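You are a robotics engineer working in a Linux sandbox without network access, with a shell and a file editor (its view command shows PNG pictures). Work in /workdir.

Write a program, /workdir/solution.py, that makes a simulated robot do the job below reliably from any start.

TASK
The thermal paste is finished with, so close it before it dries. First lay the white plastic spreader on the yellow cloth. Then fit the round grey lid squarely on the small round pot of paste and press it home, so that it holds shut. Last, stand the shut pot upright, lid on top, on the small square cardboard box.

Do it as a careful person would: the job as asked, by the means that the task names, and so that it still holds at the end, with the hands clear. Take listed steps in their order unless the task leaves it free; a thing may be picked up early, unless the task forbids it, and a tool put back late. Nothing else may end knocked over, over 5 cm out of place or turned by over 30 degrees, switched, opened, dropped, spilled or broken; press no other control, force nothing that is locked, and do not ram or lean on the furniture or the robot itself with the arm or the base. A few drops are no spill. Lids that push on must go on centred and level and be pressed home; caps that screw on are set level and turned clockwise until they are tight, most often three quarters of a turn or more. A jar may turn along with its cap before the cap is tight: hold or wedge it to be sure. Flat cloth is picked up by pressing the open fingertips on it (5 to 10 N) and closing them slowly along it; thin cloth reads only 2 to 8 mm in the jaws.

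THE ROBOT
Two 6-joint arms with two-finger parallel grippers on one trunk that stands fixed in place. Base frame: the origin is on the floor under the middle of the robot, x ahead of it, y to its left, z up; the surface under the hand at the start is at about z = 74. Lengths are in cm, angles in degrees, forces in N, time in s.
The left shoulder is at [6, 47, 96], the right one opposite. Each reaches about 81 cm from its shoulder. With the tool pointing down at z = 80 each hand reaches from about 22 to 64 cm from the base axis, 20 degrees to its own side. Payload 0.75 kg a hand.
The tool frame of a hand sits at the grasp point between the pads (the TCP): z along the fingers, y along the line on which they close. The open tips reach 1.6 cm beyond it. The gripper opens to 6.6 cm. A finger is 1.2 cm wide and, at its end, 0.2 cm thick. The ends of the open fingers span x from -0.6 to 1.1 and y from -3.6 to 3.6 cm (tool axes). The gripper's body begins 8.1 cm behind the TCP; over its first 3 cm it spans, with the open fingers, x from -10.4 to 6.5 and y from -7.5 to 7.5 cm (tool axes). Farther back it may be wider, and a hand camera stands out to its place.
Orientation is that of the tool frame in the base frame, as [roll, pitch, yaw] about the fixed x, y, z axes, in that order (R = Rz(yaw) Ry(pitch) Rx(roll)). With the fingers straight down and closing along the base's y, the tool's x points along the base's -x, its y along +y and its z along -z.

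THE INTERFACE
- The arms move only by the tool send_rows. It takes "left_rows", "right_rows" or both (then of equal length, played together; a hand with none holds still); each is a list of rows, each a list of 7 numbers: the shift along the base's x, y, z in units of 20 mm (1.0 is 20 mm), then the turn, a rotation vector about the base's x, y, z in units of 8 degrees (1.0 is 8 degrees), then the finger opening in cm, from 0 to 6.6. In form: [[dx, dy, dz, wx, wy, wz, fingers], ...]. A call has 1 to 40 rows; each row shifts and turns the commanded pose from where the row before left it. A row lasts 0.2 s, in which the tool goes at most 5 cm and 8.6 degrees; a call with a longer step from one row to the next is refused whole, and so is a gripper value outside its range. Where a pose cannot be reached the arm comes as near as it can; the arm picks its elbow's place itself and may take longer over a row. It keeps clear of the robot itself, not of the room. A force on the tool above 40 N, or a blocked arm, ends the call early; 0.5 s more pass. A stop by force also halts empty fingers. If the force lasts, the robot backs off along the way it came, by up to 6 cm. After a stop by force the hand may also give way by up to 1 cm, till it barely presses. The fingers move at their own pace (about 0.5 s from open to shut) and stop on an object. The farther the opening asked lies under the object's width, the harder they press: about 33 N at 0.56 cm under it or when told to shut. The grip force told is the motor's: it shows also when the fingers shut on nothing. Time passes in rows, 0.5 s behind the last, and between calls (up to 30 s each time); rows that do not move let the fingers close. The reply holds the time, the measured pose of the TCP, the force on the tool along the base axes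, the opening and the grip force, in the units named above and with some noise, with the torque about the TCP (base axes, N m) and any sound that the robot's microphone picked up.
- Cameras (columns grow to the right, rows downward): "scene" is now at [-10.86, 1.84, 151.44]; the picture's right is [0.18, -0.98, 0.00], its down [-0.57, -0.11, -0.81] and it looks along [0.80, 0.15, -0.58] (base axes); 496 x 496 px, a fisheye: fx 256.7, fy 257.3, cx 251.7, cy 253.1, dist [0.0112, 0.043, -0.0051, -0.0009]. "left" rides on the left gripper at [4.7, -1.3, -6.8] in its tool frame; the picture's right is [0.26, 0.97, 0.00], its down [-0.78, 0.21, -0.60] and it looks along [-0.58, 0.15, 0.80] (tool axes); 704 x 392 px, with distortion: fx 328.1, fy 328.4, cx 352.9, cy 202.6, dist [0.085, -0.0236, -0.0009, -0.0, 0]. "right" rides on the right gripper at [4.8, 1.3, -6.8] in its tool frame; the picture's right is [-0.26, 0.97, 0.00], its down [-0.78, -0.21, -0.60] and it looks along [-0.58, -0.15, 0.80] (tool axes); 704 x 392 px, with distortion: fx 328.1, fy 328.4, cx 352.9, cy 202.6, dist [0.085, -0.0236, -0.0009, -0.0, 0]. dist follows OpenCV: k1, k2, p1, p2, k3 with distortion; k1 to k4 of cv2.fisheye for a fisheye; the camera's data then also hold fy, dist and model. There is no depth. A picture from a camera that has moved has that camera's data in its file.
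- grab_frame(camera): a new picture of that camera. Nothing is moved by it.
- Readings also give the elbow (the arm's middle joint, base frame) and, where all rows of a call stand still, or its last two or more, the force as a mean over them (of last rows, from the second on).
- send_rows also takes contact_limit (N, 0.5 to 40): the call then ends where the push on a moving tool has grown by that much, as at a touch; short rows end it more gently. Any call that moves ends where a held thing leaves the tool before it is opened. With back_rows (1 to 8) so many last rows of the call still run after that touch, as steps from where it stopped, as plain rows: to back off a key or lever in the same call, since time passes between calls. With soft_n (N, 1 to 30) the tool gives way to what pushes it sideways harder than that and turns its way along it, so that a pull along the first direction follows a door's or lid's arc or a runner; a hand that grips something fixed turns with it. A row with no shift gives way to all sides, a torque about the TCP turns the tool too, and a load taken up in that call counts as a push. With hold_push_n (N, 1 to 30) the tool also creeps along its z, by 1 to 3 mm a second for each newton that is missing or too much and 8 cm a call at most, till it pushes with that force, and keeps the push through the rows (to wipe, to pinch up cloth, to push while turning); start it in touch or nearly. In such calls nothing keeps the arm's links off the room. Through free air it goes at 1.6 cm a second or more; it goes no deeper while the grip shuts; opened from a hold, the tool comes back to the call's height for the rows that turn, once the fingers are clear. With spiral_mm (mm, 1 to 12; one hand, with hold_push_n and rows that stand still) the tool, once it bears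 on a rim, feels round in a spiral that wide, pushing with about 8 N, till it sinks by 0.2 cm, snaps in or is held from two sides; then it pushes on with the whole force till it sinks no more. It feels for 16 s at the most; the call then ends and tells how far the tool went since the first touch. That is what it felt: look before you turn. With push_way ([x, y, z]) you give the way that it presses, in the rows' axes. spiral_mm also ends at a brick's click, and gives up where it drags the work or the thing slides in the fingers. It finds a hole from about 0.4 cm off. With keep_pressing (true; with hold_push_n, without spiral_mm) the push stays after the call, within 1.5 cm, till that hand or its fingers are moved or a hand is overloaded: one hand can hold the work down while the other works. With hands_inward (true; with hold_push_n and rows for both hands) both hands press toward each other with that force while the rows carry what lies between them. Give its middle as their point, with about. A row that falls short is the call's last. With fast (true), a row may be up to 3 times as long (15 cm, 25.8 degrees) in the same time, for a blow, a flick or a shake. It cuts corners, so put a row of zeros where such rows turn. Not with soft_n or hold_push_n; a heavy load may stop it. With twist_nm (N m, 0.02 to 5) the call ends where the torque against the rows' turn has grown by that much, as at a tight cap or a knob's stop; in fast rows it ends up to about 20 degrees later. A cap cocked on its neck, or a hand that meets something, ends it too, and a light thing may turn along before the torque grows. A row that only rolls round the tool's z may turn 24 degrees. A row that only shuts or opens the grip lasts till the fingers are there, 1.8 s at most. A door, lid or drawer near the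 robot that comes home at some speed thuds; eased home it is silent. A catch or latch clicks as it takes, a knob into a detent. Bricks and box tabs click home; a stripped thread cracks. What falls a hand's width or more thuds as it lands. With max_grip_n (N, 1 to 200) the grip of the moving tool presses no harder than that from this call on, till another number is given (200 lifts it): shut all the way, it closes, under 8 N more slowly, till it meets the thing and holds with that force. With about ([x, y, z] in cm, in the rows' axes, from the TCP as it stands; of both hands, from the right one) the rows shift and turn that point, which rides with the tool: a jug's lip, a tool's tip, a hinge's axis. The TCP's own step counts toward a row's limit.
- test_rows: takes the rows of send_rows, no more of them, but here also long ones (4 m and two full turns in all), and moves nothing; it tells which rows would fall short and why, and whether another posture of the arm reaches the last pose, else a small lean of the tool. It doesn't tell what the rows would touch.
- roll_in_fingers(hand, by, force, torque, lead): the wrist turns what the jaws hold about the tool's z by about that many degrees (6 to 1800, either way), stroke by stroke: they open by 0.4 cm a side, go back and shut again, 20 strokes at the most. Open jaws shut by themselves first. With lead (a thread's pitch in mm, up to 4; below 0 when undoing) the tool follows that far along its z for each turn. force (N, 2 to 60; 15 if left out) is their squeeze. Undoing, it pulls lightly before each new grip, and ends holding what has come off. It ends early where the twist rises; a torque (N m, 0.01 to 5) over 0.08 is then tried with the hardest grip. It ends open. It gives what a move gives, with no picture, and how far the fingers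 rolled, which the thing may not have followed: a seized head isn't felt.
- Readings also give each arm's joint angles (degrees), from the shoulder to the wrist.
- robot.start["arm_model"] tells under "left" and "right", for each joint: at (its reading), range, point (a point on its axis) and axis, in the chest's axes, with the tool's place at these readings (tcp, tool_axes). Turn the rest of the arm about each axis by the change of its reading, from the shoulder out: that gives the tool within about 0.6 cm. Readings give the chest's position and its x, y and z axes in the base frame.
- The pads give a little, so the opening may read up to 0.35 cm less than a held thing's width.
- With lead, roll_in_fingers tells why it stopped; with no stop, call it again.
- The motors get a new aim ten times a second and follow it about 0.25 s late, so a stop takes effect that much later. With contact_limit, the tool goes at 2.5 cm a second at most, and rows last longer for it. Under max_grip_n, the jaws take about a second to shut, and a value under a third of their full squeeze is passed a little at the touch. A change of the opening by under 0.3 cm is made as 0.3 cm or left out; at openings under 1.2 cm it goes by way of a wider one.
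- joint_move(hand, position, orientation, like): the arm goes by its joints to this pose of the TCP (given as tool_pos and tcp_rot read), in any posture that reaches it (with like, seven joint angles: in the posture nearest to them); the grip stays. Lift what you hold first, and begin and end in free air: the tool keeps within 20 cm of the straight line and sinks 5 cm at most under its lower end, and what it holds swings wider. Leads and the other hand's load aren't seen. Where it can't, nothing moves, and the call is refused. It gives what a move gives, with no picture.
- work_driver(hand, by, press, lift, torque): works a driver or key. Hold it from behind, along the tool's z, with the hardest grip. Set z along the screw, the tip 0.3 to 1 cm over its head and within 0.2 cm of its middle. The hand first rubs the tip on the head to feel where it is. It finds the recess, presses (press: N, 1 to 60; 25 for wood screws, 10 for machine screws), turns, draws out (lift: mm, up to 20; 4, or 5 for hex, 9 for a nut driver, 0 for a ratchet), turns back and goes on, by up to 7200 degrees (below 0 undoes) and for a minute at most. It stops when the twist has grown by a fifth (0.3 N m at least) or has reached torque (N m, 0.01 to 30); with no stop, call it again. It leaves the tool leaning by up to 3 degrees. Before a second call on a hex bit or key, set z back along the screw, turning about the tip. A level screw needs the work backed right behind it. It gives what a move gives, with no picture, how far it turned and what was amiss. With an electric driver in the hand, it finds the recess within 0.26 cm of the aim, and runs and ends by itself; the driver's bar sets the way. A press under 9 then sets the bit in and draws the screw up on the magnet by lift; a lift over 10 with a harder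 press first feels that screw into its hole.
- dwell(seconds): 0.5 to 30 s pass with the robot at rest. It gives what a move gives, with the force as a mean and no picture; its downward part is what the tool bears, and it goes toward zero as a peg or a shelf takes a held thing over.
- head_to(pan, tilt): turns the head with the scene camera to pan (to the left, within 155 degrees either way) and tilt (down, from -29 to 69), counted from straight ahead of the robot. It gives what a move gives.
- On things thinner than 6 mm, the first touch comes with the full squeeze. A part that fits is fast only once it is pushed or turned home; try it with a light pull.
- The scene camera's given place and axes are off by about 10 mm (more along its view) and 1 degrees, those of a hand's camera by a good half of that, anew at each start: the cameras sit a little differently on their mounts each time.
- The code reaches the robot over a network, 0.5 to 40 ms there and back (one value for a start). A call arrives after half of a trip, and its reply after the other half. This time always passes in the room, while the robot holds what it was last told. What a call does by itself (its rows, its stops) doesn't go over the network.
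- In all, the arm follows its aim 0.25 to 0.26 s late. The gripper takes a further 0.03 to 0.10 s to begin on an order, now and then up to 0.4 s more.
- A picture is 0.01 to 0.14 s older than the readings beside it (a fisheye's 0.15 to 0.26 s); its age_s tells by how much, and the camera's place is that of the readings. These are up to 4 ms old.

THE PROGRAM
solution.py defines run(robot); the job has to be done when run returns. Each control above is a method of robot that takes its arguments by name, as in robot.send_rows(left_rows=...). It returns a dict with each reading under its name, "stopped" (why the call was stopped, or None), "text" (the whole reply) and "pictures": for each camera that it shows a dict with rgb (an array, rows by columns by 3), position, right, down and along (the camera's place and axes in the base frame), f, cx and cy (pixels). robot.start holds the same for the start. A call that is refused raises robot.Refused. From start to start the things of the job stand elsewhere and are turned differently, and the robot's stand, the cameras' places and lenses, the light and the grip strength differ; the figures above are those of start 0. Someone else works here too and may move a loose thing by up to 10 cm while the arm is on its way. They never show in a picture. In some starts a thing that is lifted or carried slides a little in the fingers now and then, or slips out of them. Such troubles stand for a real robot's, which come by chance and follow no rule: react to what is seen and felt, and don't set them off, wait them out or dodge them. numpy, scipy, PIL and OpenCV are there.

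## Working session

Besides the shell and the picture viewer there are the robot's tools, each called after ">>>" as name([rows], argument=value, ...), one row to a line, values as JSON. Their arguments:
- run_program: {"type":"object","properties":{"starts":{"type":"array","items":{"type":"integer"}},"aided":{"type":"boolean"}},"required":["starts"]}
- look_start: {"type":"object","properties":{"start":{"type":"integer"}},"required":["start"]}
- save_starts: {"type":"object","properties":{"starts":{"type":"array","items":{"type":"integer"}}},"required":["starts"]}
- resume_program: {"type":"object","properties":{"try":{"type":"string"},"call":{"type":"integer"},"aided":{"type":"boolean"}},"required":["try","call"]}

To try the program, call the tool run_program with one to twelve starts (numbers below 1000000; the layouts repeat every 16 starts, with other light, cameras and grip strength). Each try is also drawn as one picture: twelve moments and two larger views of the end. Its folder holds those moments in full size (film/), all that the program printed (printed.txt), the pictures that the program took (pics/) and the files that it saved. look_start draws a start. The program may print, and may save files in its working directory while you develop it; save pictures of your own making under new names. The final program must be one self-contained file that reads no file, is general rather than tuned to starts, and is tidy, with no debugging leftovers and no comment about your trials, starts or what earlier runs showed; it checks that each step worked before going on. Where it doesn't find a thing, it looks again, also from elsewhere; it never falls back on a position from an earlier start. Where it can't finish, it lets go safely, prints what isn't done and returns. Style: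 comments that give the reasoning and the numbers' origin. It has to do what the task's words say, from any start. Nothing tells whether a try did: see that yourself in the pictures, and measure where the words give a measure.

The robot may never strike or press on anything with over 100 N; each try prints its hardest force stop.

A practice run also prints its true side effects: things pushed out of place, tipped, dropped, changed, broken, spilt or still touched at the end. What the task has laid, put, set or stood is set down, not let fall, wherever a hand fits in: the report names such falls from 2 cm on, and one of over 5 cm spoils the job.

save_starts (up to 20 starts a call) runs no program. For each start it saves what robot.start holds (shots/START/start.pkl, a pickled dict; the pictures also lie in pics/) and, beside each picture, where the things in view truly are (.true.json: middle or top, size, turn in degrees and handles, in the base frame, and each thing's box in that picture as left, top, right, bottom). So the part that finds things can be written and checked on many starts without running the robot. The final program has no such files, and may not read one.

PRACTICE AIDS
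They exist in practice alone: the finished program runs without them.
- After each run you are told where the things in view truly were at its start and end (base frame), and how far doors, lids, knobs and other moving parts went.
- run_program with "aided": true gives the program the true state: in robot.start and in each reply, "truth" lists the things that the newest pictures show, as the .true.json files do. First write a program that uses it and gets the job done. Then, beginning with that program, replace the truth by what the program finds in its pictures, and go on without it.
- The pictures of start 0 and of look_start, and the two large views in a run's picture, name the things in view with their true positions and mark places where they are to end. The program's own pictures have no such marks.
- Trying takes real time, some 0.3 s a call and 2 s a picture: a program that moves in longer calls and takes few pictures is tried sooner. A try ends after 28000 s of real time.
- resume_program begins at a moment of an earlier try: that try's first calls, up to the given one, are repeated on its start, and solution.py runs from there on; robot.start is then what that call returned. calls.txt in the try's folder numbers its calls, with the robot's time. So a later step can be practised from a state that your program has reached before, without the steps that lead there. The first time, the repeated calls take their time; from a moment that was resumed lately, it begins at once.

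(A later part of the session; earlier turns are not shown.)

```bash
cd /workdir && cat build.sh && wc -l src/*.py && cat src/e_job.py
```

```text
#!/bin/bash
cd /workdir
if [ "$1" = final ]; then cat src/[a-e]_*.py | grep -v '#DBG$' > solution.py; else cat src/[a-e]_*.py src/z_dbg.py $2 > solution.py; fi
python3 -m py_compile solution.py && wc -l solution.py
   93 src/a_base.py
  265 src/b_vision.py
  278 src/c_find.py
  219 src/d_arm.py
  651 src/e_job.py
   41 src/z_dbg.py
 1547 total
# ---------------------------------------------------------------------------------------------- the job

NAMES = {"cloth": "cloth", "spreader": "spreader", "box": "box", "lid": "lid", "upturned": "lid",
         "pot": "pot", "shut": "pot", "stood": "pot"}
POTS = ("pot", "shut", "stood")         # the ways in which the pot may be met
CROOKED = 7.0           # a lid that seems tilted by more than the tool can be off (6 degrees) lies askew
# The robot's stand reaches over the desk to x = 18. By test_rows, it keeps the TCP beyond x = 22 to 25 as the hand
# is turned, and beyond 18.3 if the fingers point back at it. Things that lie nearer are first fetched out that way.
CLEAR_OF_STAND, BACKWARDS = 25.0, 178.0
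YAWS = (0, 30, -30, 60, -60, 90, -90, 120, -120, 150, -150)     # from the arm's own plane, the easiest first
SWING = 35              # the lean, either way, that keeps the gripper's body 2 cm over the desk
HOOK_TILT = 10.0        # the lid's low side then dips by its skirt's depth, 0.35 cm, before the rest meets the rim
HOOK_OUT = 0.45         # how far out the lid comes down: more than the wrist's largest jump, 0.3 cm
HOOK_DEPTH = 0.38       # how far under the rim the skirt's low side goes: 0.2 cm of rounded rim, and a grip on the wall
HOOK_TOW = 0.4          # how far the skirt tows the pot, which draws it into line sideways too


def hand_points(opening):
    """Points about 2 cm apart on the fingers and on the first of the gripper's body (from the task), in tool axes."""
    points = []
    for back in np.arange(0, 10, 1.6):
        for hand in (-1, 1):
            a, b, c, d = finger_corners(opening, hand, back)
            points += [p + (q - p) * t for p, q in ((a, b), (b, d), (d, c)) for t in (0, 0.33, 0.67, 1)]
    points = np.clip(points, [-11, -7.5, -9], [7, 7.5, 2])
    return np.vstack([points, np.mgrid[-10.4:6.5:9j, -7.5:7.5:8j, -11.1:-8.1:2j].reshape(3, -1).T])


def viewpoint(place, axes, distance, angle=24.0, aside=6.0):
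    """The TCP from which the hand camera has place at this distance, so many degrees up and to the left
    of the tool's axis. At 24 and 6 degrees a thing shows whole, just above the gap between the fingertips."""
    camera = np.array([4.7, 1.3, -6.8])         # in tool axes, from the task
    ray = unit(np.array([*-np.tan(np.radians([angle, aside])), 1]))
    return beyond_x(place - axes @ (camera + distance * ray), CLEAR_OF_STAND)


def round_grasp(sight, axes, depth):
    """The TCP that has the middle of the lid's wall on the tool's axis and the tips depth cm under the lid's top."""
    wall = sight.top - LID_HEIGHT / 2 * sight.normal
    return wall + axes[:, 2] * ((depth - LID_HEIGHT / 2) / -axes[2, 2] - TIP)


@dataclass
class Hold:
    """What the fingers hold. Its top, normal and yaw count from the tool; origin tells where and as what it was taken."""
    kind: str
    top: np.ndarray
    normal: np.ndarray
    yaw: float
    width: float
    lean: float
    origin: tuple


class Job:
    def __init__(self, robot):
        self.robot, self.arm = robot, Arm(robot, "right")
        self.eye = HandCamera(robot, self.arm)
        self.scene = self.view = None           # the latest pictures from the head and from the hand
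        self.known = {}                         # the latest Sight of each thing that is not in the hand
        self.first = {}                         # where each thing was first seen
        self.held = None                        # a Hold
        self.lid_rest = at_height(WORK_AREA.mean(0), TABLE)     # where the lid last lay on the desk
        self.hook_depth, self.regrips = HOOK_DEPTH, 0
        self.troubles = 0                       # since the last step that went well
        self.ready = self.laid = self.pressed = self.snapped = self.stood = False
        self.fell = False                       # whether the last thing to leave the hand slipped out of it

    # ---- getting about

    def axes(self):
        return self.eye.tilt @ self.arm.axes

    def go(self, place, axes=None, **how):
        self.arm.move(place, self.arm.axes if axes is None else self.eye.tilt.T @ axes, **how)

    def reaches(self, place, axes):
        return self.arm.chain.reaches(place, self.eye.tilt.T @ axes)

    def feel_down(self, place, axes, beyond):
        return self.arm.feel_down(place, self.eye.tilt.T @ axes, beyond)

    def room(self, place, axes, opening, spare=()):
        """The least distance from the hand and its load to the box and the pot, taken as blocks, but for those to spare."""
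        points, least = hand_points(opening), 10.0
        if self.held:
            # The load counts as if it had slid down to the fingers' ends.
            reach, hang = (LID_RADIUS, ROUND[self.held.kind]) if self.held.kind in ROUND else (4.7, 0.5)
            points = np.vstack([points, circle((TIP + hang) * UP, UP, reach, count=12)[:, :3]])
        points = place + points @ axes.T
        for kind, half in (("box", BOX_SIDE / 2), *((kind, LID_RADIUS) for kind in POTS)):
            if kind in self.known and kind not in spare:
                local = (points - self.known[kind].top) @ turn([0, 0, self.known[kind].yaw])
                least = min(least, np.c_[abs(local[:, :2]) - half, local[:, 2]].max(1).min())
        return least

    def travel(self, place, axes):
        """Go up, across and down, no higher than it takes: what slips then falls but little."""
        start, was = self.arm.place, self.axes()
        swing = spin_of(place, axes) + bearing(place) - spin_of(start, was) - bearing(start)
        if abs(swing) > 165:
            # The shorter way round might run the wrist's last joint into its stop.
            self.travel(beyond_x(start + 4 * UP, CLEAR_OF_STAND), pointing(yaw_of(was) + swing / 2))
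            start, was = self.arm.place, self.axes()
        rotation = turn_vector(axes @ was.T)
        margin = min(1.5, *(self.room(*end, self.arm.opening) - 0.1 for end in ((start, was), (place, axes))))
        # At the lowest, the fingertips and what they hold pass a centimetre over the pot and the disks.
        for cruise in TABLE + TIP + np.array([3.8, 5.5, 7, 9, 11, 13, 15]):
            a, b = (at_height(end, max(cruise, end[2])) for end in (start, place))
            way = [(a + t * (b - a), turn(t * rotation) @ was) for t in np.linspace(0, 1, 20)]
            if "box" in self.known and min(self.room(*pose, self.arm.opening) for pose in way) > margin:
                break
        if np.linalg.norm((place - start)[:2]) > 2.5 or np.linalg.norm(rotation) > 20:
            if a[2] > start[2] + 0.3:
                self.go(a, stride=1.5, rests=0)
            if b[2] > place[2] + 0.3:
                self.go(b, axes, rests=0)
        self.go(place, axes, stride=2.0 if self.held else 3.0)

    def rise(self, height):
        self.go(self.arm.place + height * UP, stride=1.0)

    def choose(self, poses, opening, spare=()):
        """The first of these poses (TCP, axes, ...) that the arm reaches with room to spare, else the roomiest.

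        When trouble keeps coming, the pose may be its cause, so a later one is taken each time.
        """
        fair, skip, enough = [], max(self.troubles - 1, 0), 1.5
        for pose in poses:
            if all(self.reaches(pose[0] + up * UP, pose[1]) for up in (0, 3)):
                room = min(self.room(pose[0] + up * UP, pose[1], opening, spare) for up in (0, 3, 6))
                if room > 0.4 and (room := min(room, self.arm.body_room(pose[0], self.eye.tilt.T @ pose[1]), enough)):
                    fair.append((room, pose))
                    if sum(room == enough for room, _ in fair) > skip:
                        break
        if not fair:
            raise Trouble("there is no way for the hand to get there")
        fair.sort(key=lambda entry: -entry[0])
        best = [pose for room, pose in fair if room > fair[0][0] - 0.3]
        pose = best[skip % len(best)]; dbg('choose', pose[0], turn_vector(pose[1] @ pointing(0).T), pose[2:], 'room', fair[0][0])  #DBG
        return best[skip % len(best)]

    # ---- looking

    def look(self):
        """A picture from the hand; what the hand holds is masked, and measured anew if it is round."""
        view = self.view = self.eye.look()
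        held = self.held
        if held:
            top, normal = view.tcp + view.tool @ held.top, view.tool @ held.normal
            if held.kind == "spreader":
                yaw = yaw_of(view.tool)
                view.hide(np.vstack([patch(Sight(top + up * UP, UP, yaw), [-5, 5], [-1.2, 1.2]) for up in (-0.7, 0.3)]))
                return view
            sight = held_lid(view, Sight(top, normal))
            dbg('  held', held.kind, view.tool.T @ (sight.top - view.tcp), np.degrees(view.tool.T @ sight.normal)[:2], 's', sight.support, sight.shown, 'w', self.arm.opening, true('lid'))  #DBG
            if sight.support > 0.6:
                top, normal = sight.top, sight.normal
                held.top, held.normal = view.tool.T @ (top - view.tcp), view.tool.T @ normal
            view.held = Sight(top, normal)
            view.hide(np.vstack([circle(top - depth * normal, normal, LID_RADIUS)[:, :3] for depth in (0, ROUND[held.kind])]))
        return view

    def note(self, view, kind, sight):
        if kind in ("lid", "upturned", "pot"):
            sight = self.eye.level_by(view, sight)
        self.known = {other: seen for other, seen in self.known.items() if NAMES[other] != NAMES[kind]}
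        self.known[kind] = sight
        self.first.setdefault(NAMES[kind], sight.top)
        dbg('  saw', kind, sight.top, 'yaw %.0f slant %.1f s %.2f' % (sight.yaw, slant(sight.normal), sight.support), 'tilt', turn_vector(self.eye.tilt), true(kind))  #DBG
        return sight

    def survey(self):
        """The head camera's picture, with the right arm drawn out of its way."""
        self.travel(np.array([30.0, -50.0, 104.0]), pointing(0))
        self.robot.head_to(pan=-15, tilt=55)
        self.robot.dwell(seconds=0.5)           # the fisheye's picture is up to 0.26 s old
        self.scene = View(self.robot.grab_frame(camera="scene")["pictures"]["scene"])
        keep(self.scene, None)  #DBG

    def places_to_look(self, kinds):
        """Pairs (place, distance): where it last was, where the head camera suggests, then all over the desk."""
        near = 30 if kinds[0] in ("cloth", "box") else 19
        last = [self.known[kind] for kind in kinds if kind in self.known] or likely_places(self.scene, kinds[0])
        for sight in last[:1]:
            yield sight.top, near
            yield sight.top, near + 11
        self.survey()
        for kind in kinds:
            for sight in likely_places(self.scene, kind)[:2]:
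                yield sight.top, near
        grid = [(35, -30), (35, -14), (35, 2), (50, -5), (52, -22), (52, -38), (20, -5), (20, -17), (20, -29)]
        grid += [(66, -22), (66, -38)] if kinds[0] == "box" or "stood" in kinds else []
        for spot in sorted(grid, key=lambda spot: np.linalg.norm(spot - last[0].top[:2]) if last else 0):
            yield at_height(spot, TABLE + BOX_HEIGHT * ("box" in kinds)), 32

    def find(self, *kinds):
        """Look for a thing, which may be met as any of these kinds, until the hand camera shows it."""
        for place, distance in self.places_to_look(kinds):
            ways = [pointing(BACKWARDS)] * int(place[0] < CLEAR_OF_STAND - 2) + [pointing(bearing(place), lean) for lean in range(0, 51, 10)]
            # What the hand holds fills the picture's middle, so the search then uses its left.
            poses = [(viewpoint(place, axes, distance, *(13, 35) if self.held else ()), axes) for axes in ways]
            poses = [pose for pose in poses if self.reaches(*pose) and self.room(*pose, 6.6) > 2]
            if poses:
                self.travel(*poses[0])
                view = self.look()
                for kind in kinds:
                    sight = recognise(view, kind, place)
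                    if sight:
                        return self.note(view, kind, sight)
                dbg('  no', kinds, 'at', place, true(kinds[0]))  #DBG
        raise Trouble(f"the {NAMES[kinds[0]]} was not found")

    def check(self, kind, tolerance=1.5):
        """Measure a thing again from where the hand is; Trouble if it is no longer where it was."""
        view, was = self.look(), self.known[kind]
        sight = sharpen(view, kind, was) or recognise(view, kind, was.top)
        if sight:
            sight = self.note(view, kind, sight)
        if not sight or np.linalg.norm((sight.top - was.top)[:2]) > tolerance:
            dbg('  check failed', kind, true(kind))  #DBG
            raise Trouble(f"the {NAMES[kind]} is not where it was")
        return sight

    # ---- taking and leaving

    def shut_on(self, kind, width, lean):
        """Shut the fingers on a thing and lift it clear."""
        sight, place, axes = self.known[kind], self.arm.place, self.axes()
        self.arm.grip(0)
        dbg(' gripped', kind, self.arm.opening, self.arm.place, true(kind))  #DBG
        if abs(self.arm.opening - width) > 0.35:            # the pads give by up to 0.35 cm
            raise Trouble(f"the fingers missed the {NAMES[kind]}")
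        top = axes.T @ (sight.top - place) * [1, 0, 1]      # shutting centres it between the fingers
        del self.known[kind]
        self.held = Hold("shut" if kind == "stood" else kind, top, axes.T @ sight.normal, sight.yaw - yaw_of(axes),
                         self.arm.opening, lean, (place, axes, kind))
        self.rise(2.0)

    def let_go(self, kind):
        """Open just enough, so that the fingers sweep nothing aside, and lift off."""
        self.known[kind] = Sight(self.arm.place + self.axes() @ self.held.top, UP, yaw_of(self.axes()) + self.held.yaw)
        self.held, self.fell = None, False
        self.arm.grip(min(self.arm.opening + 1.4, 6.6))
        self.rise(3.0)
        self.arm.fingers = 6.6

    def recover(self):
        """After trouble: feel whether the hand still holds its thing, and lift it clear of whatever it touches."""
        self.arm.send([], rests=4)
        if self.held and self.arm.opening < self.held.width - 0.4:
            kind, self.held, self.fell = self.held.kind, None, True
            self.known[kind] = Sight(at_height(self.arm.place, TABLE + ROUND.get(kind, 0.5)), UP)
        if not self.held and self.arm.fingers == 0:
            self.arm.grip(min(self.arm.opening + 1.4, 6.6))
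        if self.arm.place[2] < TABLE + BOX_HEIGHT + 5:
            self.go(beyond_x(self.arm.place + 2 * UP, CLEAR_OF_STAND - 2), stride=1.0)
        if not self.held:
< truncated lines 271-385 >
...nd_pot(self):
        """Look at the pot and do what its state calls for."""
        sight = self.find(*POTS)
        if "pot" in self.known:
            self.pressed = self.snapped = False
            if sight.top[0] < CLEAR_OF_STAND:
                self.take_round("pot", (15, 25), POT_HEIGHT - 0.5)
                self.fetch_out(sight)
            else:
                self.take_lid()
        elif "shut" in self.known and not self.pressed and slant(sight.normal) < 2 * CROOKED:
            self.press_lid()
        else:
            self.take_pot()

    def take_round(self, kind, leans, depth):
        """Take one of the round things with the fingertips depth cm under its top."""
        def plan(sight):
            ways = [(pointing(bearing(sight.top) + yaw, lean), lean) for yaw in YAWS for lean in leans]
            # A tilted lid is taken across its level diameter; steps of 30 degrees come within 9 of that.
            poses = [(round_grasp(sight, axes, depth), axes, lean) for axes, lean in ways if abs(axes[:, 1] @ sight.normal) < 0.16]
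            return self.choose(poses, 5.8, [kind, "box"] if kind == "stood" else [kind])

        sight = self.known[kind]
        for _ in range(2):
            place, axes, lean = plan(sight)
            # From straight above, a hand that leans far would have the thing beyond its picture's edge.
            self.travel(place + (depth + 2.5) * (UP if lean < 30 else axes[:, 2] / axes[2, 2]), axes)
            sight = self.check(kind)
            if abs(axes[:, 1] @ sight.normal) < 0.2:
                break
        # Of a tilted lid, one side stands higher than the middle.
        self.go(round_grasp(sight, axes, depth) + (depth + 0.5 + np.hypot(*sight.normal[:2])) * UP, axes)
        place = round_grasp(self.check(kind), axes, depth)
        self.arm.fingers = 5.8
        if place[2] - TIP < TABLE + 0.9 and kind not in POTS:
            self.feel_down(place, axes, 0.6)
            # The fingers centre the lid only along the line on which they close, so a miss across it is mended.
            if abs((self.arm.place - place) @ heading(yaw_of(axes))) > 0.4:
                dbg('AGAIN', self.arm.place - place)  #DBG
                self.go(place + 1.1 * UP, axes)
                self.feel_down(place, axes, 0.6)
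        else:
            self.go(place + 0.4 * UP, axes, stride=0.6)
            self.go(place, axes, stride=0.6)
            self.arm.relax()
        self.shut_on(kind, 2 * (POT_RADIUS if kind == "pot" else LID_RADIUS) - 0.1 * (kind in POTS), lean)

    def take_lid(self):
        # The pot's height is measured best from close by, while no lid hides it.
        axes = pointing(bearing(self.known["pot"].top), 5)
        self.travel(viewpoint(self.known["pot"].top, axes, 13), axes)
        self.check("pot")
        self.lid_rest = self.find("lid", "upturned").top
        if "lid" in self.known:
            self.take_round("lid", (15, 10, 25), 0.6)
        else:
            self.take_round("upturned", (SWING,), 0.6)

    def turn_lid_over(self):
        """Right a lid that had fallen on its back.

        The hand can swing it by only 70 degrees before its body comes near the desk. So the lid is then stroked down
        along the desk: its low edge stays behind, and it pivots in the fingers until it lies nearly flat again.
        """
        strokes = []
        for spot in (self.lid_rest, self.first["lid"], self.first["spreader"]):        # where the desk is bare
            for yaw in bearing(spot) + np.array(YAWS):
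                axes, slope = pointing(yaw, -SWING), 2.5 * heading(yaw) - UP
                # It lands after a third of the stroke; the rest is a quarter turn about its edge, and some slip.
                landing = at_height(spot, TABLE + LID_RADIUS) - 3 * heading(yaw) - axes @ self.held.top
                start = landing - 0.8 * slope
                if self.reaches(start, axes) and self.room(start, axes, 4.2) > 0.4:
                    strokes.append((landing + 1.6 * slope, axes, start))
        end, axes, start = self.choose(strokes, 5.8)
        self.travel(start, axes)
        dbg('swung', true('lid'))  #DBG
        self.arm.grip(self.arm.opening - 0.15)  # about a third of the full squeeze, or the edge would only skid
        self.go(end, axes, stride=0.4, feeling=True)
        dbg('drawn', self.arm.force, true('lid'))  #DBG
        self.arm.relax()
        self.let_go("lid")
        dbg('turned', true('lid'))  #DBG

    def lay_lid_aside(self):
        """Set the lid down where it last lay, but a lid's width from the pot, so that it can be taken anew."""
        pot = self.known["pot"].top
        away = (self.lid_rest - pot) * [1, 1, 0]
        rest = at_height(pot + unit(away) * max(np.linalg.norm(away), 4 * LID_RADIUS), TABLE + LID_HEIGHT)
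        ways = [pointing(bearing(rest), lean) for lean in range(-20, 36, 5)]
        ways.sort(key=lambda axes: slant(axes @ self.held.normal))
        place, axes = self.choose([(rest - axes @ self.held.top, axes) for axes in ways], 5.8)
        self.travel(place + 2.5 * UP, axes)
        self.feel_down(place + 1.0 * UP, axes, 2.0)
        self.let_go("lid")

    def seat_lid(self):
        """Get the lid's skirt over the pot's rim.

        The skirt clears the pot by about 0.6 mm, which is less than the wrist's jumps. So the lid is brought down
        tilted and too far out, until its low far side hangs behind the pot, and is then drawn in. The skirt catches
        the light pot and tows it into its own middle, and the lid, let go, drops level.
        """
        self.look()
        pot = self.known["pot"]
        if pot.top[0] < CLEAR_OF_STAND - 1:
            self.lay_lid_aside()
            raise Trouble("the pot stands too near the robot")
        out = heading(bearing(pot.top))
        side = np.cross(UP, out)
        tilted = turn(HOOK_TILT * side) @ UP

        def goal(height):
            """The middle of the lid's top when the low side of its skirt is this high over the rim."""
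            skirt = pot.top + HOOK_OUT * out + (height + POT_RADIUS * np.sin(np.radians(HOOK_TILT))) * UP
            return skirt + LID_HEIGHT * tilted

        def look_below(guess):
            view = self.look()
            sight = seek_round(view, "pot", guess, (0.5, 0.5, 0.1, 0.3))
            dbg('  pot below', sight.top, 's', sight.support, sight.shown, 'lid off', (view.held.top - goal(0) + pot.top - sight.top) @ np.array([out, side, UP]).T, 'tilt', turn_vector(turn_onto(UP, view.held.normal)) @ np.array([out, side, UP]).T, true('pot'), true('lid'))  #DBG
            return view, Sight(sight.top, UP) if sight.support > 0.45 and sight.shown > 12 else None

        for height, move in ((2.2, self.travel), (1.0, self.go)):
            # The camera sees past the lid to the pot only while the lid faces away from it, as when it was taken.
            askew = not 0 < np.degrees(-self.held.normal[0]) < 32 or abs(self.held.normal[1]) > 0.15
            if askew or abs(self.held.top[0]) > 0.8 + 0.1 * self.regrips:
                self.regrips += 1
                self.lay_lid_aside()
                raise Trouble("the lid sat crooked in the fingers")
            axes = pointing(bearing(pot.top), 5)
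            axes = turn_onto(axes @ self.held.normal, tilted) @ axes
            move(goal(height) - axes @ self.held.top, axes)
            view, pot = look_below(pot)
            if not pot:
                # The search goes high, and a lid that slipped from there might roll off the desk.
                self.lay_lid_aside()
                raise Trouble("the pot was not under the lid")
        for height in (0.3, -self.hook_depth):
            place = view.tcp + goal(height) - view.held.top
            self.arm.inch_down(place, lambda miss: height < 0 or abs(miss @ side) < 0.04 and abs(miss @ out) < 0.15)
            # From here on the lid may hide too much of the pot, which then counts as standing where it stood.
            view, seen = look_below(pot)
            pot = seen or pot
            if np.linalg.norm(view.held.top - goal(height)) > 0.45:
                raise Trouble("the lid did not come down at the pot's rim")
        self.known["pot"] = pot
        place = self.arm.place - ((view.held.top - goal(0)) @ out + HOOK_OUT + HOOK_TOW) * out
        for _ in range(3):
            self.arm.inch(place, slop=(1, 1, 0.15))
            if (self.arm.place - place) @ out < 0.15:
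                break
        view, pot = look_below(Sight(pot.top - HOOK_TOW * out, UP))
        if pot and np.linalg.norm((view.held.top - LID_HEIGHT * view.held.normal - pot.top)[:2]) > 0.25:
            self.hook_depth = min(self.hook_depth + 0.12, HOOK_DEPTH + 0.25)
            raise Trouble("the lid's skirt did not catch the pot")
        del self.known["pot"]
        self.let_go("shut")
        self.pressed = self.snapped = False
        dbg('released', true('pot'), true('lid'))  #DBG

    def press_lid(self):
        """Press on the lid with the two fingertips, 2 cm apart so that they keep it level, until it snaps."""
        afar = self.known["shut"]
        ways = [pointing(bearing(afar.top) + yaw, lean) for lean in (0, 8) for yaw in (0, 45, -45, 90, -90)]
        place, axes = self.choose([(afar.top - TIP * axes[:, 2], axes) for axes in ways], 2.0, ["shut"])
        self.travel(place + 2.5 * UP, axes)
        lid = self.check("shut")
        # Shade can feign a tilt in one picture, but hardly in two.
        if min(slant(afar.normal), slant(lid.normal)) > CROOKED:
            self.pressed = True
            raise Trouble("the lid lies crooked on the pot")
        place = lid.top - TIP * axes[:, 2]
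        self.arm.fingers = 2.0
        self.go(place + 0.8 * UP, axes)
        self.arm.heard.clear()
        if not self.feel_down(place, axes, 0.6):
            raise Trouble("the lid was not felt")

        def snapped():
            return any("snap" in line for line in self.arm.heard)

        # A lid takes up to 25 N, and friction adds up to 9 N to the reading. The robot's own stop at 40 N,
        # which the jolt of the snap may set off, ends the pressing just as well.
        with suppress(Trouble):
            self.arm.press(35, snapped)
        self.pressed, self.snapped = True, snapped()
        self.rise(2.0)
        self.arm.fingers = 6.6
        dbg('pressed', self.arm.heard, true('pot'), true('lid'))  #DBG

    def box_landing(self, short):
        """Where the lid's top comes when the pot stands so many cm short of the box's middle."""
        middle = self.known["box"].top
        return Sight(middle - short * heading(bearing(middle)) + SHUT_HEIGHT * UP, UP)

    def take_pot(self):
        """Lift the pot by its lid, which also tries whether the lid holds."""
        kind = "shut" if "shut" in self.known else "stood"
        pot = self.known[kind]
        # A lid that may have to be fitted again is taken by the fingers' very ends, which then stay over the rim.
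        depth = SHUT_HEIGHT - 0.4 if self.snapped else 0.6

        def reaches_box(lean):
            axes = pointing(bearing(self.known["box"].top), lean)
            return self.reaches(round_grasp(self.box_landing(1.5), axes, depth) + 2.5 * UP, axes)

        # It stays upright if it is set down with the lean that it was taken with.
        least = next((lean for lean in range(0, 45, 5) if reaches_box(lean)), 45)
        self.take_round(kind, sorted(range(0, 45, 5), key=lambda lean: abs(lean - max(least, 10) - 1)), depth)
        self.rise(1.5)
        self.held.kind = "lid"
        view = self.look()
        left = recognise(view, "pot", pot.top)
        dbg('  left behind?', left, foot_shows(view, view.held, SHUT_HEIGHT, False), true('pot'), true('lid'))  #DBG
        if left or not (self.snapped or slant(pot.normal) < CROOKED and foot_shows(view, view.held, SHUT_HEIGHT)):
            self.known["pot"] = left or Sight(at_height(pot.top, TABLE + POT_HEIGHT), UP)
            raise Trouble("the lid came off the pot")
        self.held.kind, self.snapped = "shut", True
        # A pot that hangs by the fingers' very ends is set down and taken afresh, before the high way to the box.
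        if self.held.top[2] > TIP - 0.9 and self.regrips < 3:
            self.regrips += 1
            self.put_back()

    def stand_pot(self):
        def landing(short, extra_lean):
            lid = self.box_landing(short)
            axes = pointing(bearing(lid.top), self.held.lean)
            axes = turn_onto(axes @ self.held.normal, UP) @ axes
            axes = turn(-extra_lean * np.cross(UP, heading(bearing(lid.top)))) @ axes
            return lid.top + POT_RADIUS * np.sin(np.radians(extra_lean)) * UP - axes @ self.held.top, axes

        # The pot stands wholly on the box up to 4 cm from its middle, and is so squat that it rights itself from a tilt.
        ways = [(short, extra_lean) for extra_lean in (0, 5, 10, 20, 30) for short in (0, 1, 2, 2.5)]
        place, axes = self.choose([landing(*way) for way in ways], 4.2, spare=["box"])
        self.travel(place - 4 * heading(bearing(place)) + 3.5 * UP, axes)
        try:
            self.check("box")
        except Trouble:
            self.find("box")
        place, axes = self.choose([landing(*way) for way in ways], 4.2, spare=["box"])
        self.travel(place + 1.8 * UP, axes)
        if not self.feel_down(place + 0.3 * UP, axes, 1.5):
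            raise Trouble("the box was not felt")
        dbg('on box', true('pot'), true('lid'))  #DBG
        self.let_go("stood")
        lid, box = self.find("stood"), self.known["box"]
        offset = (lid.top - box.top) @ turn([0, 0, box.yaw])
        dbg('final', offset, slant(lid.normal), lid.support, true('pot'), true('lid'), true('box'))  #DBG
        if abs(offset[:2]).max() > BOX_SIDE / 2 - POT_RADIUS or slant(lid.normal) > 2 * CROOKED:
            raise Trouble("the pot does not stand squarely on the box")
        self.stood = True


def run(robot):
    job, troubles, tries = Job(robot), (Trouble, robot.Refused), {}
    while step := job.next_step():
        tries[step] = tries.get(step, 0) + 1
        # The pot is tended three times when all goes well, and each other step is taken once.
        if tries[step] > (16 if step == job.tend_pot else 6) or job.troubles > 6:
            break
        try:
            dbg('==', step.__name__)  #DBG
            step()
            job.troubles = 0
        except troubles as trouble:
            job.troubles += 1
            print(f"Trying again, since {trouble}.")
            dbg('TROUBLE', trouble)  #DBG
            with suppress(*troubles):
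                job.recover()
    if job.stood:
        print("Done.")
        return
    with suppress(*troubles):
        if job.held:
            job.put_back()
    lacks = [(job.laid, "the spreader is not on the cloth"), (job.snapped, "the pot is not shut"), (False, "the pot is not on the box")]
    print("Not done: " + "; ".join(lack for done, lack in lacks if not done) + ".")
```

```bash
cd /workdir && sed -n 255,392p src/e_job.py
```

```text
            self.arm.grip(min(self.arm.opening + 1.4, 6.6))
        if self.arm.place[2] < TABLE + BOX_HEIGHT + 5:
            self.go(beyond_x(self.arm.place + 2 * UP, CLEAR_OF_STAND - 2), stride=1.0)
        if not self.held:
            self.arm.grip(6.6)

    def put_back(self):
        """Set what the hand holds down where it came from."""
        place, axes, kind = self.held.origin
        self.travel(place + 2.5 * UP, axes)
        self.feel_down(place + 1.5 * UP, axes, 3.0)
        self.let_go(kind if self.held.kind == "shut" else self.held.kind)

    def fetch_out(self, sight):
        """Set a thing taken from beside the stand down well clear of it, about where it first lay, since there is room."""
        place, axes, kind = self.held.origin
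        self.held.origin = (place + (beyond_x(self.first[kind], CLEAR_OF_STAND + 4) - sight.top) * [1, 1, 0], axes, kind)
        self.put_back()

    # ---- the steps

    def next_step(self):
        if self.held:
            steps = {"spreader": self.lay_spreader, "upturned": self.turn_lid_over, "lid": self.seat_lid,
                     "pot": self.put_back, "shut": self.stand_pot}
            return steps[self.held.kind]
        if not self.ready:
            return self.prepare
        if not self.laid:
            return self.take_spreader
        return None if self.stood else self.tend_pot

    def prepare(self):
        """Clear the view, find the box, the only tall thing in the way, and calibrate the hand camera."""
        if self.scene is None:
            Arm(self.robot, "left").move(np.array([28.0, 38.0, 105.0]), pointing(0))
            self.survey()
        # The dark fingertips stand out against the cloth, which shows where the camera truly sits.
        cloth = self.find("cloth")
        poses = [pointing(bearing(cloth.top), lean) for lean in (15, 25, 35, 5)]
        self.travel(*self.choose([(viewpoint(cloth.top, axes, 15, 31), axes) for axes in poses], 6.6))
        shots = []
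        for opening in (4.4, 2.0):
            self.arm.grip(opening)
            shots.append((self.eye.grab()[0], self.arm.opening))
        self.arm.grip(6.6)
        if not self.eye.calibrate(shots):
            raise Trouble("the fingertips did not show against the cloth")
        self.find("box")
        self.ready = True

    def cloth_landing(self, lean, short):
        """The pose that lays the spreader's middle so many cm short of the cloth's."""
        middle = self.known["cloth"].top
        axes = pointing(bearing(middle), lean)
        place = middle - short * heading(bearing(middle)) - axes @ (self.held.top if self.held else TIP * UP)
        return at_height(place, TABLE + 0.2 + TIP), axes

    def lies_on_cloth(self, spreader):
        dbg('around', cloth_beside(self.view, spreader, np.arange(-3.5, 3.6)), true('cloth'))  #DBG
        return cloth_beside(self.view, spreader, np.arange(-3.5, 3.6)) > 0.8

    def take_spreader(self):
        def grasp(sight, flip, lean, along):
            return sight.top + along * heading(sight.yaw) + (TIP - 0.3) * UP, pointing(sight.yaw + flip, lean)

        spreader = self.find("spreader")
        on_cloth = self.lies_on_cloth(spreader)
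        if on_cloth and not self.fell:
            self.laid = True
            return
        # It is laid with the lean that it was taken with, so that lean has to reach over the cloth.
        landings = {lean: self.cloth_landing(lean, 1) for lean in (10, 15, 0, 20, 30)}
        leans = [lean for lean, (place, axes) in landings.items() if self.reaches(place + 3 * UP, axes)]
        # It balances 0.6 cm from its middle, towards the handle's end. Fingers that shut on the cloth would pinch it up.
        stations = sorted((-0.6, 0.8, -2.0, -3.3), key=lambda along: cloth_beside(self.view, spreader, along))
        ahead = 0 if np.cos(np.radians(spreader.yaw - bearing(spreader.top))) > 0 else 180
        ways = [(flip, lean, along) for along in stations for flip in (ahead, ahead + 180) for lean in leans]
        if spreader.top[0] < CLEAR_OF_STAND:
            # The fingers may have to come askew. As they shut, they turn the light spreader square to them.
            back = (BACKWARDS - spreader.yaw + 90) % 180 - 90
            square = BACKWARDS - spreader.yaw - back
            ways += [(square + np.clip(back, -skew, skew), 25, along) for skew in (0, 20, 40) for along in stations]
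        place, axes, way = self.choose([(*grasp(spreader, *way), way) for way in ways], 2.8)
        over_cloth, cornered = cloth_beside(self.view, spreader, way[2]) > 0, way[1] not in leans
        self.travel(viewpoint(spreader.top, axes, 15, aside=0), axes)
        self.go(grasp(self.check("spreader", 2.5), *way)[0] + 2 * UP, axes)
        place, axes = grasp(self.check("spreader"), *way)
        self.arm.grip(3.8 if cornered else 2.0 if over_cloth else 2.8)
        self.feel_down(place, axes, 1.0)
        if over_cloth:
            # The handle is 0.5 cm thick, so the tips can shut 0.2 cm clear of the cloth. Only sinking is that exact.
            place = self.arm.place + 0.2 * UP
            self.rise(1.0)
            self.arm.inch_down(place)
        self.shut_on("spreader", 0.7, way[1])
        if cornered:
            self.fetch_out(spreader)
        elif on_cloth:
            # It fell where it belongs. It is laid right there, since carrying it might drag the cloth along.
            self.put_back()

    def lay_spreader(self):
        place, axes = self.choose([self.cloth_landing(self.held.lean, short) for short in (0, 1, -1, 2, -2, 3)], 1.0)
        self.travel(place + 2 * UP, axes)
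        below = patch(Sight(at_height(place, TABLE), UP), *[np.linspace(-3.5, 3.5, 8)] * 2)
        if cloth_share(self.look(), below) < 0.7:
            self.find("cloth")
            raise Trouble("the cloth was not under the spreader")
        dbg('below', cloth_share(self.view, below), len(self.view.colours(below)))  #DBG
        if not self.feel_down(place, axes, 1.0):
            raise Trouble("the cloth was not felt")
        self.rise(0.15)                         # off the cloth, or the opening fingers would ruck it
        self.let_go("spreader")
        # From close by the cloth fills the picture and so does not glare; the white spreader then shows on it.
        self.rise(1.5)
        self.laid = self.lies_on_cloth(self.check("spreader", 3.0))

    def tend_pot(self):
        """Look at the pot and do what its state calls for."""
        sight = self.find(*POTS)
        if "pot" in self.known:
            self.pressed = self.snapped = False
            if sight.top[0] < CLEAR_OF_STAND:
                self.take_round("pot", (15, 25), POT_HEIGHT - 0.5)
                self.fetch_out(sight)
            else:
                self.take_lid()
        elif "shut" in self.known and not self.pressed and slant(sight.normal) < 2 * CROOKED:
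            self.press_lid()
        else:
            self.take_pot()

    def take_round(self, kind, leans, depth):
        """Take one of the round things with the fingertips depth cm under its top."""
        def plan(sight):
            ways = [(pointing(bearing(sight.top) + yaw, lean), lean) for yaw in YAWS for lean in leans]
            # A tilted lid is taken across its level diameter; steps of 30 degrees come within 9 of that.
```

```bash
cd /workdir && cat src/d_arm.py && cat src/z_dbg.py
```

```text
# ---------------------------------------------------------------------------------------------- moving

JOINTS = [0, 1, 3, 4, 5, 6]                     # of the seven in the readings; the third is fixed
WAIST, LIFT, WRIST = 0, 1, 4                    # among the six: turn about the upright, shoulder, wrist pitch
# Measured on these arms: how far a joint's command leads before its friction lets go (degrees), and its
# stiffness (N m per degree). The leads differ with posture and are corrected after each move.
FRICTION_LEAD = np.array([0.12, 1.1, 0.45, 0.2, 0.3, 0.2])
STIFFNESS = np.array([1.0, 4.6, 4.0, 0.2, 0.65, 0.2])


class Chain:
    """An arm's kinematics, from the model that the robot gives."""

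    def __init__(self, start, side):
        model, chest = start["arm_model"][side], np.array(start["chest position"])
        self.rest, self.limits = np.array(model["at"])[JOINTS], np.array(model["range"])[JOINTS]
        self.points, self.axes = np.array(model["point"])[JOINTS] + chest, unit(np.array(model["axis"])[JOINTS])
        self.tcp = np.array(model["tcp"]) + chest
        self.tool = Rotation.from_matrix(np.array(model["tool_axes"]).T).as_matrix()

    def forward(self, joints):
        """The TCP, the tool's axes, and the Jacobian (cm and radians per radian)."""
        rotation, shift, axes, points = np.eye(3), np.zeros(3), [], []
        for axis, point, own in zip(self.axes, self.points, turn(self.axes * (joints - self.rest)[:, None])):
            axes.append(rotation @ axis)
            points.append(rotation @ point + shift)
            shift, rotation = shift + rotation @ (point - own @ point), rotation @ own
        tcp = rotation @ self.tcp + shift
        return tcp, rotation @ self.tool, np.vstack([np.cross(axes, tcp - points).T, np.transpose(axes)])

    def pose(self, joints):
        return self.forward(joints)[:2]

    def inverse(self, place, axes, joints):
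        """The joints for a pose, near the given ones. The damping keeps a straight wrist or arm from flailing."""
        joints = np.array(joints, float)
        weight = np.array([1, 1, 1, 20, 20, 20])            # a radian counts as the 20 cm from wrist to TCP
        for _ in range(40):
            tcp, tool, jacobian = self.forward(joints)
            jacobian = jacobian * weight[:, None]
            miss = np.r_[place - tcp, np.radians(turn_vector(axes @ tool.T))] * weight
            step = np.degrees(np.linalg.solve(jacobian.T @ jacobian + 0.5 * np.eye(6), jacobian.T @ miss))
            joints += step * 20 / max(20, abs(step).max())
            if abs(step).max() < 2e-3:
                break
        return joints

    def reaches(self, place, axes):
        """Whether the pose is in reach with the elbow still bent and the wrist still bent downwards.

        The robot does not take the wrist through its singular straight, so all poses keep to one side of it.
        """
        joints = self.inverse(place, axes, [bearing(place), 20, 100, 0, 45, -spin_of(place, axes)])
        inside = (joints > self.limits[:, 0] + 10).all() and (joints < self.limits[:, 1] - 10).all()
        bent = joints[2] > 22 and joints[WRIST] * np.cos(np.radians(joints[WRIST - 1])) > 7
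        return inside and bent and np.linalg.norm(self.pose(joints)[0] - place) < 0.1


class Arm:
    """One arm. The rows are worked out in joint space, so that each joint's friction can be allowed for."""

    def __init__(self, robot, side):
        self.robot, self.side, self.chain = robot, side, Chain(robot.start, side)
        self.heard = []
        self.take(robot.start)
        self.command, self.fingers = (self.place, self.axes), 6.6
        self.lead = {1: FRICTION_LEAD.copy(), -1: -FRICTION_LEAD}

    def take(self, reply):
        side = self.side
        self.place, self.opening = np.array(reply[side + "_tool_pos"]), reply[side + "_grip_width"]
        self.axes = Rotation.from_euler("xyz", reply[side + "_tcp_rot"], degrees=True).as_matrix()
        self.force = np.array(reply.get(side + "_mean force", reply[side + "_wrist_force"]))
        # The pose is read more finely than the joint angles are.
        self.joints = self.chain.inverse(self.place, self.axes, np.array(reply[side + "_joint angles"])[JOINTS])
        self.heard += [line for line in reply["text"].splitlines() if line.startswith("heard")]
        see(self, reply)  #DBG

    def present_lead(self):
        return self.chain.inverse(*self.command, self.joints) - self.joints

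    def slack(self):
        """The lead at which no joint is about to move."""
        return (self.lead[1] + self.lead[-1]) / 2

    def row(self, start, end, parts=1):
        shift, rotation = end[0] - start[0], turn_vector(end[1] @ start[1].T)
        return [float(v) for v in (*(shift / 2 / parts), *(rotation / 8 / parts), self.fingers)]

    def send(self, poses, rests=1):
        """Command these poses in turn, then rest. A call that the robot stops or cuts short raises Trouble."""
        rows = []
        for pose in poses:
            whole = self.row(self.command, pose)
            # A row may go 5 cm and 8.6 degrees.
            parts = int(np.ceil(max(np.linalg.norm(whole[:3]) / 2.45, np.linalg.norm(whole[3:6]) / 1.05, 1)))
            rows += [self.row(self.command, pose, parts)] * parts
            self.command = pose
        rows += [[0.0] * 6 + [self.fingers]] * rests
        for first in range(0, len(rows), 40):
            reply = self.robot.send_rows(**{self.side + "_rows": rows[first:first + 40]})
            self.take(reply)
            if reply["stopped"] or "out of reach" in reply["text"]:
                dbg('SHORT', [l for l in reply['text'].splitlines() if 'out of reach' in l], self.place, self.command[0])  #DBG
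                self.command = (self.place, self.axes)
                raise Trouble("the arm was stopped" if reply["stopped"] else "the arm fell short")

    def body_room(self, place, axes):
        """The room, roughly, that the robot's stand leaves for coming down to this pose.

        The commands lead by up to a centimetre, and the robot holds them back by some millimetres without a word.
        """
        for margin in (2.5, 1.0):
            high, low = (place + [-margin, 0, 3], axes), (place + [-margin, 0, -1], axes)
            reply = self.robot.test_rows(**{self.side + "_rows": [self.row(self.command, high), self.row(high, low)]})
            if "robot's body" not in reply["text"]:
                return margin - 0.5
        return 0.0

    def move(self, place, axes, stride=3.0, rests=2, feeling=False):
        """Go in a straight line, stride cm a row; each joint's command leads by what its friction takes."""
        shift, rotation = place - self.place, turn_vector(axes @ self.axes.T)
        count = int(np.ceil(max(np.linalg.norm(shift) / stride, np.linalg.norm(rotation) / 7, 1)))
        joints = turned_at = self.joints
        lead, way, poses = self.present_lead(), np.zeros(6), []
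        for part in np.arange(1, count + 1) / count:
            joints = self.chain.inverse(self.place + part * shift, turn(part * rotation) @ self.axes, joints)
            moving = abs(joints - turned_at) > [0.03, 0.03, 0.03, 0.1, 0.08, 0.3]       # above the readings' noise
            way, turned_at = np.where(moving, np.sign(joints - turned_at), way), np.where(moving, joints, turned_at)
            lead = np.where(way > 0, self.lead[1], np.where(way < 0, self.lead[-1], lead))
            poses.append(self.chain.pose(joints + lead))
        self.send(poses, rests)
        # A hand that has stayed above its aim may be resting on something, and then tells nothing of the friction.
        if not (feeling and self.place[2] > place[2] + 0.05):
            for joint, left in enumerate(self.present_lead()):
                if way[joint]:
                    # Part of a change is the arm's sag, which counts both ways. No friction changes by over a degree.
                    change = np.clip(left - self.lead[way[joint]][joint], -1, 1)
                    self.lead[way[joint]][joint] += change
                    self.lead[-way[joint]][joint] += 0.3 * change

    def inch(self, place, slop=(0.03, 0.08, 0.06)):
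        """A step of millimetres by waist, shoulder and wrist alone, with the other joints slack.

        The shoulder only ever lowers the hand, since turning it back shakes the wrist loose. slop is the miss
        (sideways, in height, in reach) for which the joint that would mend it is left alone.
        """
        used = [WAIST, LIFT, WRIST]
        jacobian = np.radians(self.chain.forward(self.joints)[2][:3, used])
        miss = place - self.place
        wanted = np.linalg.solve(jacobian, miss)
        if wanted[1] * -jacobian[2, 1] < slop[1]:
            wanted[[0, 2]], wanted[1] = np.linalg.solve(jacobian[:2, [0, 2]], miss[:2]), 0
        wanted[[0, 2]] *= (abs(wanted) * np.linalg.norm(jacobian, axis=0) > slop)[[0, 2]]
        step = np.zeros(6)
        step[used] = wanted
        half = (self.lead[1] - self.lead[-1]) / 2
        resting = np.clip(self.present_lead(), self.slack() - 0.4 * half, self.slack() + 0.4 * half)
        resting[LIFT] = min(self.present_lead()[LIFT], self.slack()[LIFT] + 0.7 * half[LIFT])
        goal = self.joints + step
        self.send([self.chain.pose(goal + np.where(step > 0, self.lead[1], np.where(step < 0, self.lead[-1], resting)))])
        for joint in used:
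            if step[joint]:
                way = np.sign(step[joint])
                self.lead[way][joint] += np.clip(0.7 * (goal - self.joints)[joint], -0.3, 0.3)
                self.lead[-way][joint] = way * min(way * self.lead[-way][joint], way * self.lead[way][joint] - 0.05)
        dbg('   inch', miss, '->', place - self.place)  #DBG

    def inch_down(self, place, in_line=lambda miss: True):
        """Sink to place by 3 mm at a time, until the height is met to 0.7 mm and the miss passes as in line."""
        for _ in range(8):
            self.inch(np.maximum(place, [-np.inf, -np.inf, self.place[2] - 0.3]))
            if self.place[2] < place[2] + 0.07 and in_line(place - self.place):
                break

    def feel_down(self, place, axes, beyond):
        """Sink towards place and up to beyond cm past it. True, and at rest, once something bears the hand.

        The force reading is mostly friction, but the height is read to 0.1 mm. After a first move, which takes up
        the friction, the command only sinks: any correction would turn a joint back, and that makes the hand jump.
        The arm gives with 7 to 30 N for each cm. Where it is soft, friction alone may hold it for a few steps, but
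        the force then reads under 7 N; so the lower the reading, the more steps have to pass without progress.
        """
        self.move(at_height(place, min(self.place[2] - 0.3, place[2] + 0.7)), axes, stride=0.5, rests=1, feeling=True)
        heights = [np.inf] * 7 + [self.place[2]]
        while self.place[2] > place[2] - beyond:
            self.send([(self.command[0] - 0.19 * UP, self.command[1])])
            heights.append(self.place[2])
            dbg('   feel', self.place - place, 'z', self.place[2], self.force[2])  #DBG
            if any(heights[-1 - steps] - heights[-1] < 0.05 * min(steps, 3) and self.force[2] > force
                   for steps, force in ((1, 17), (2, 7), (4, 3), (8, -np.inf))):
                self.relax()
                return True
        return False

    def relax(self):
        self.send([self.chain.pose(self.joints + self.slack())])

    def press(self, most, done):
        """Press straight down in steps of 3 N until done() or the reading reaches most.

        A command that simply lay lower would also push sideways, because the joints differ in stiffness; so each
        joint is wound up by just the torque that the force needs.
        """
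        joints = self.joints + self.slack()
        for step in range(20):
            if done() or np.linalg.norm(self.force) > most:
                break
            jacobian = self.chain.forward(self.joints)[2][:3] / 100
            joints = joints + jacobian.T @ (-(9 if step == 0 else 3) * UP) / STIFFNESS
            self.send([self.chain.pose(joints)], rests=2)
            dbg('   press', self.place, self.force, self.heard)  #DBG
        self.relax()

    def grip(self, opening):
        self.fingers = opening
        self.send([], rests=6)                  # 0.5 s of travel, and up to 0.5 s before the fingers begin




import pickle, traceback
np.set_printoptions(precision=2, suppress=True, linewidth=200)
_f = open('dbg.txt', 'w'); _S = {'t': 0, 'truth': [], 'views': [], 'n': 0}
def dbg(*a):
    _f.write('%5.0f ' % _S['t'] + ' '.join('%.2f' % x if isinstance(x, float) else str(x) for x in a) + '\n'); _f.flush()
def see(arm, reply):
    _S['t'] = reply['clock']; _S['truth'] = reply.get('truth', [])
    for t in _S['truth']:
        if 'centre' not in t or t['name'].startswith('case screw'): continue
        o = _S.setdefault('last', {}).get(t['name']); _S['last'][t['name']] = t['centre']
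        if o is not None and np.linalg.norm(np.subtract(o, t['centre'])) > 1.0 and (arm.opening > 4.5 or np.linalg.norm(np.subtract(t['centre'], arm.place)) > 4):
            dbg('MOVED', t['name'], o, t['centre'], t.get('tilt'), 'tcp', arm.place)
    if arm.side == 'right' and getattr(arm, 'fingers', 1) == 0:
        for t in _S['truth']:
            if t['name'].startswith(('paste spreader', 'lid of')) and (np.linalg.norm(np.subtract(t['centre'], arm.place)) < 3.5 or t['name'] in _S.get('rel', {})):
                rel = arm.axes.T @ np.subtract(t['centre'], arm.place); o = _S.setdefault('rel', {}).setdefault(t['name'], rel)
                if np.linalg.norm((rel - o)[[2]]) > 0.3 or np.linalg.norm(rel - o) > 0.9:
                    dbg('SLID', t['name'], o, rel, t['centre'], t.get('tilt'), 'w', arm.opening); _S['rel'][t['name']] = rel
    elif arm.side == 'right': _S['rel'] = {}
    if reply.get('stopped'): dbg('STOP', reply['stopped'])
    for l in reply['text'].splitlines():
        if l.startswith('heard'): dbg('HEARD', l)
def true(kind):
    n = {'spreader': 'paste spreader', 'pot': 'pot of', 'lid': 'lid of', 'upturned': 'lid of', 'shut': 'lid of', 'stood': 'lid of', 'box': 'boxed', 'cloth': 'yellow lint'}[kind]
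    for t in _S['truth']:
        if t['name'].startswith(n): return 'T%s%s%s' % (kind, t['centre'], t.get('tilt', ''))
    return ''
def keep(view, eye):
    view.t = _S['t']; _S['views'].append(view); dbg('  pic', len(_S['views']) - 1)
def _pack(view):
    d = {k: v for k, v in vars(view).items() if k not in ('tone', 'rgb', 'held')}; d['rgb'] = view.rgb.astype(np.uint8); return d
_run = run
def run(robot):
    try: _run(robot)
    except Exception:
        dbg(traceback.format_exc()); raise
    finally:
        if KEEP: pickle.dump([_pack(v) for v in _S['views']], open('views.pkl', 'wb'))
KEEP = True
```

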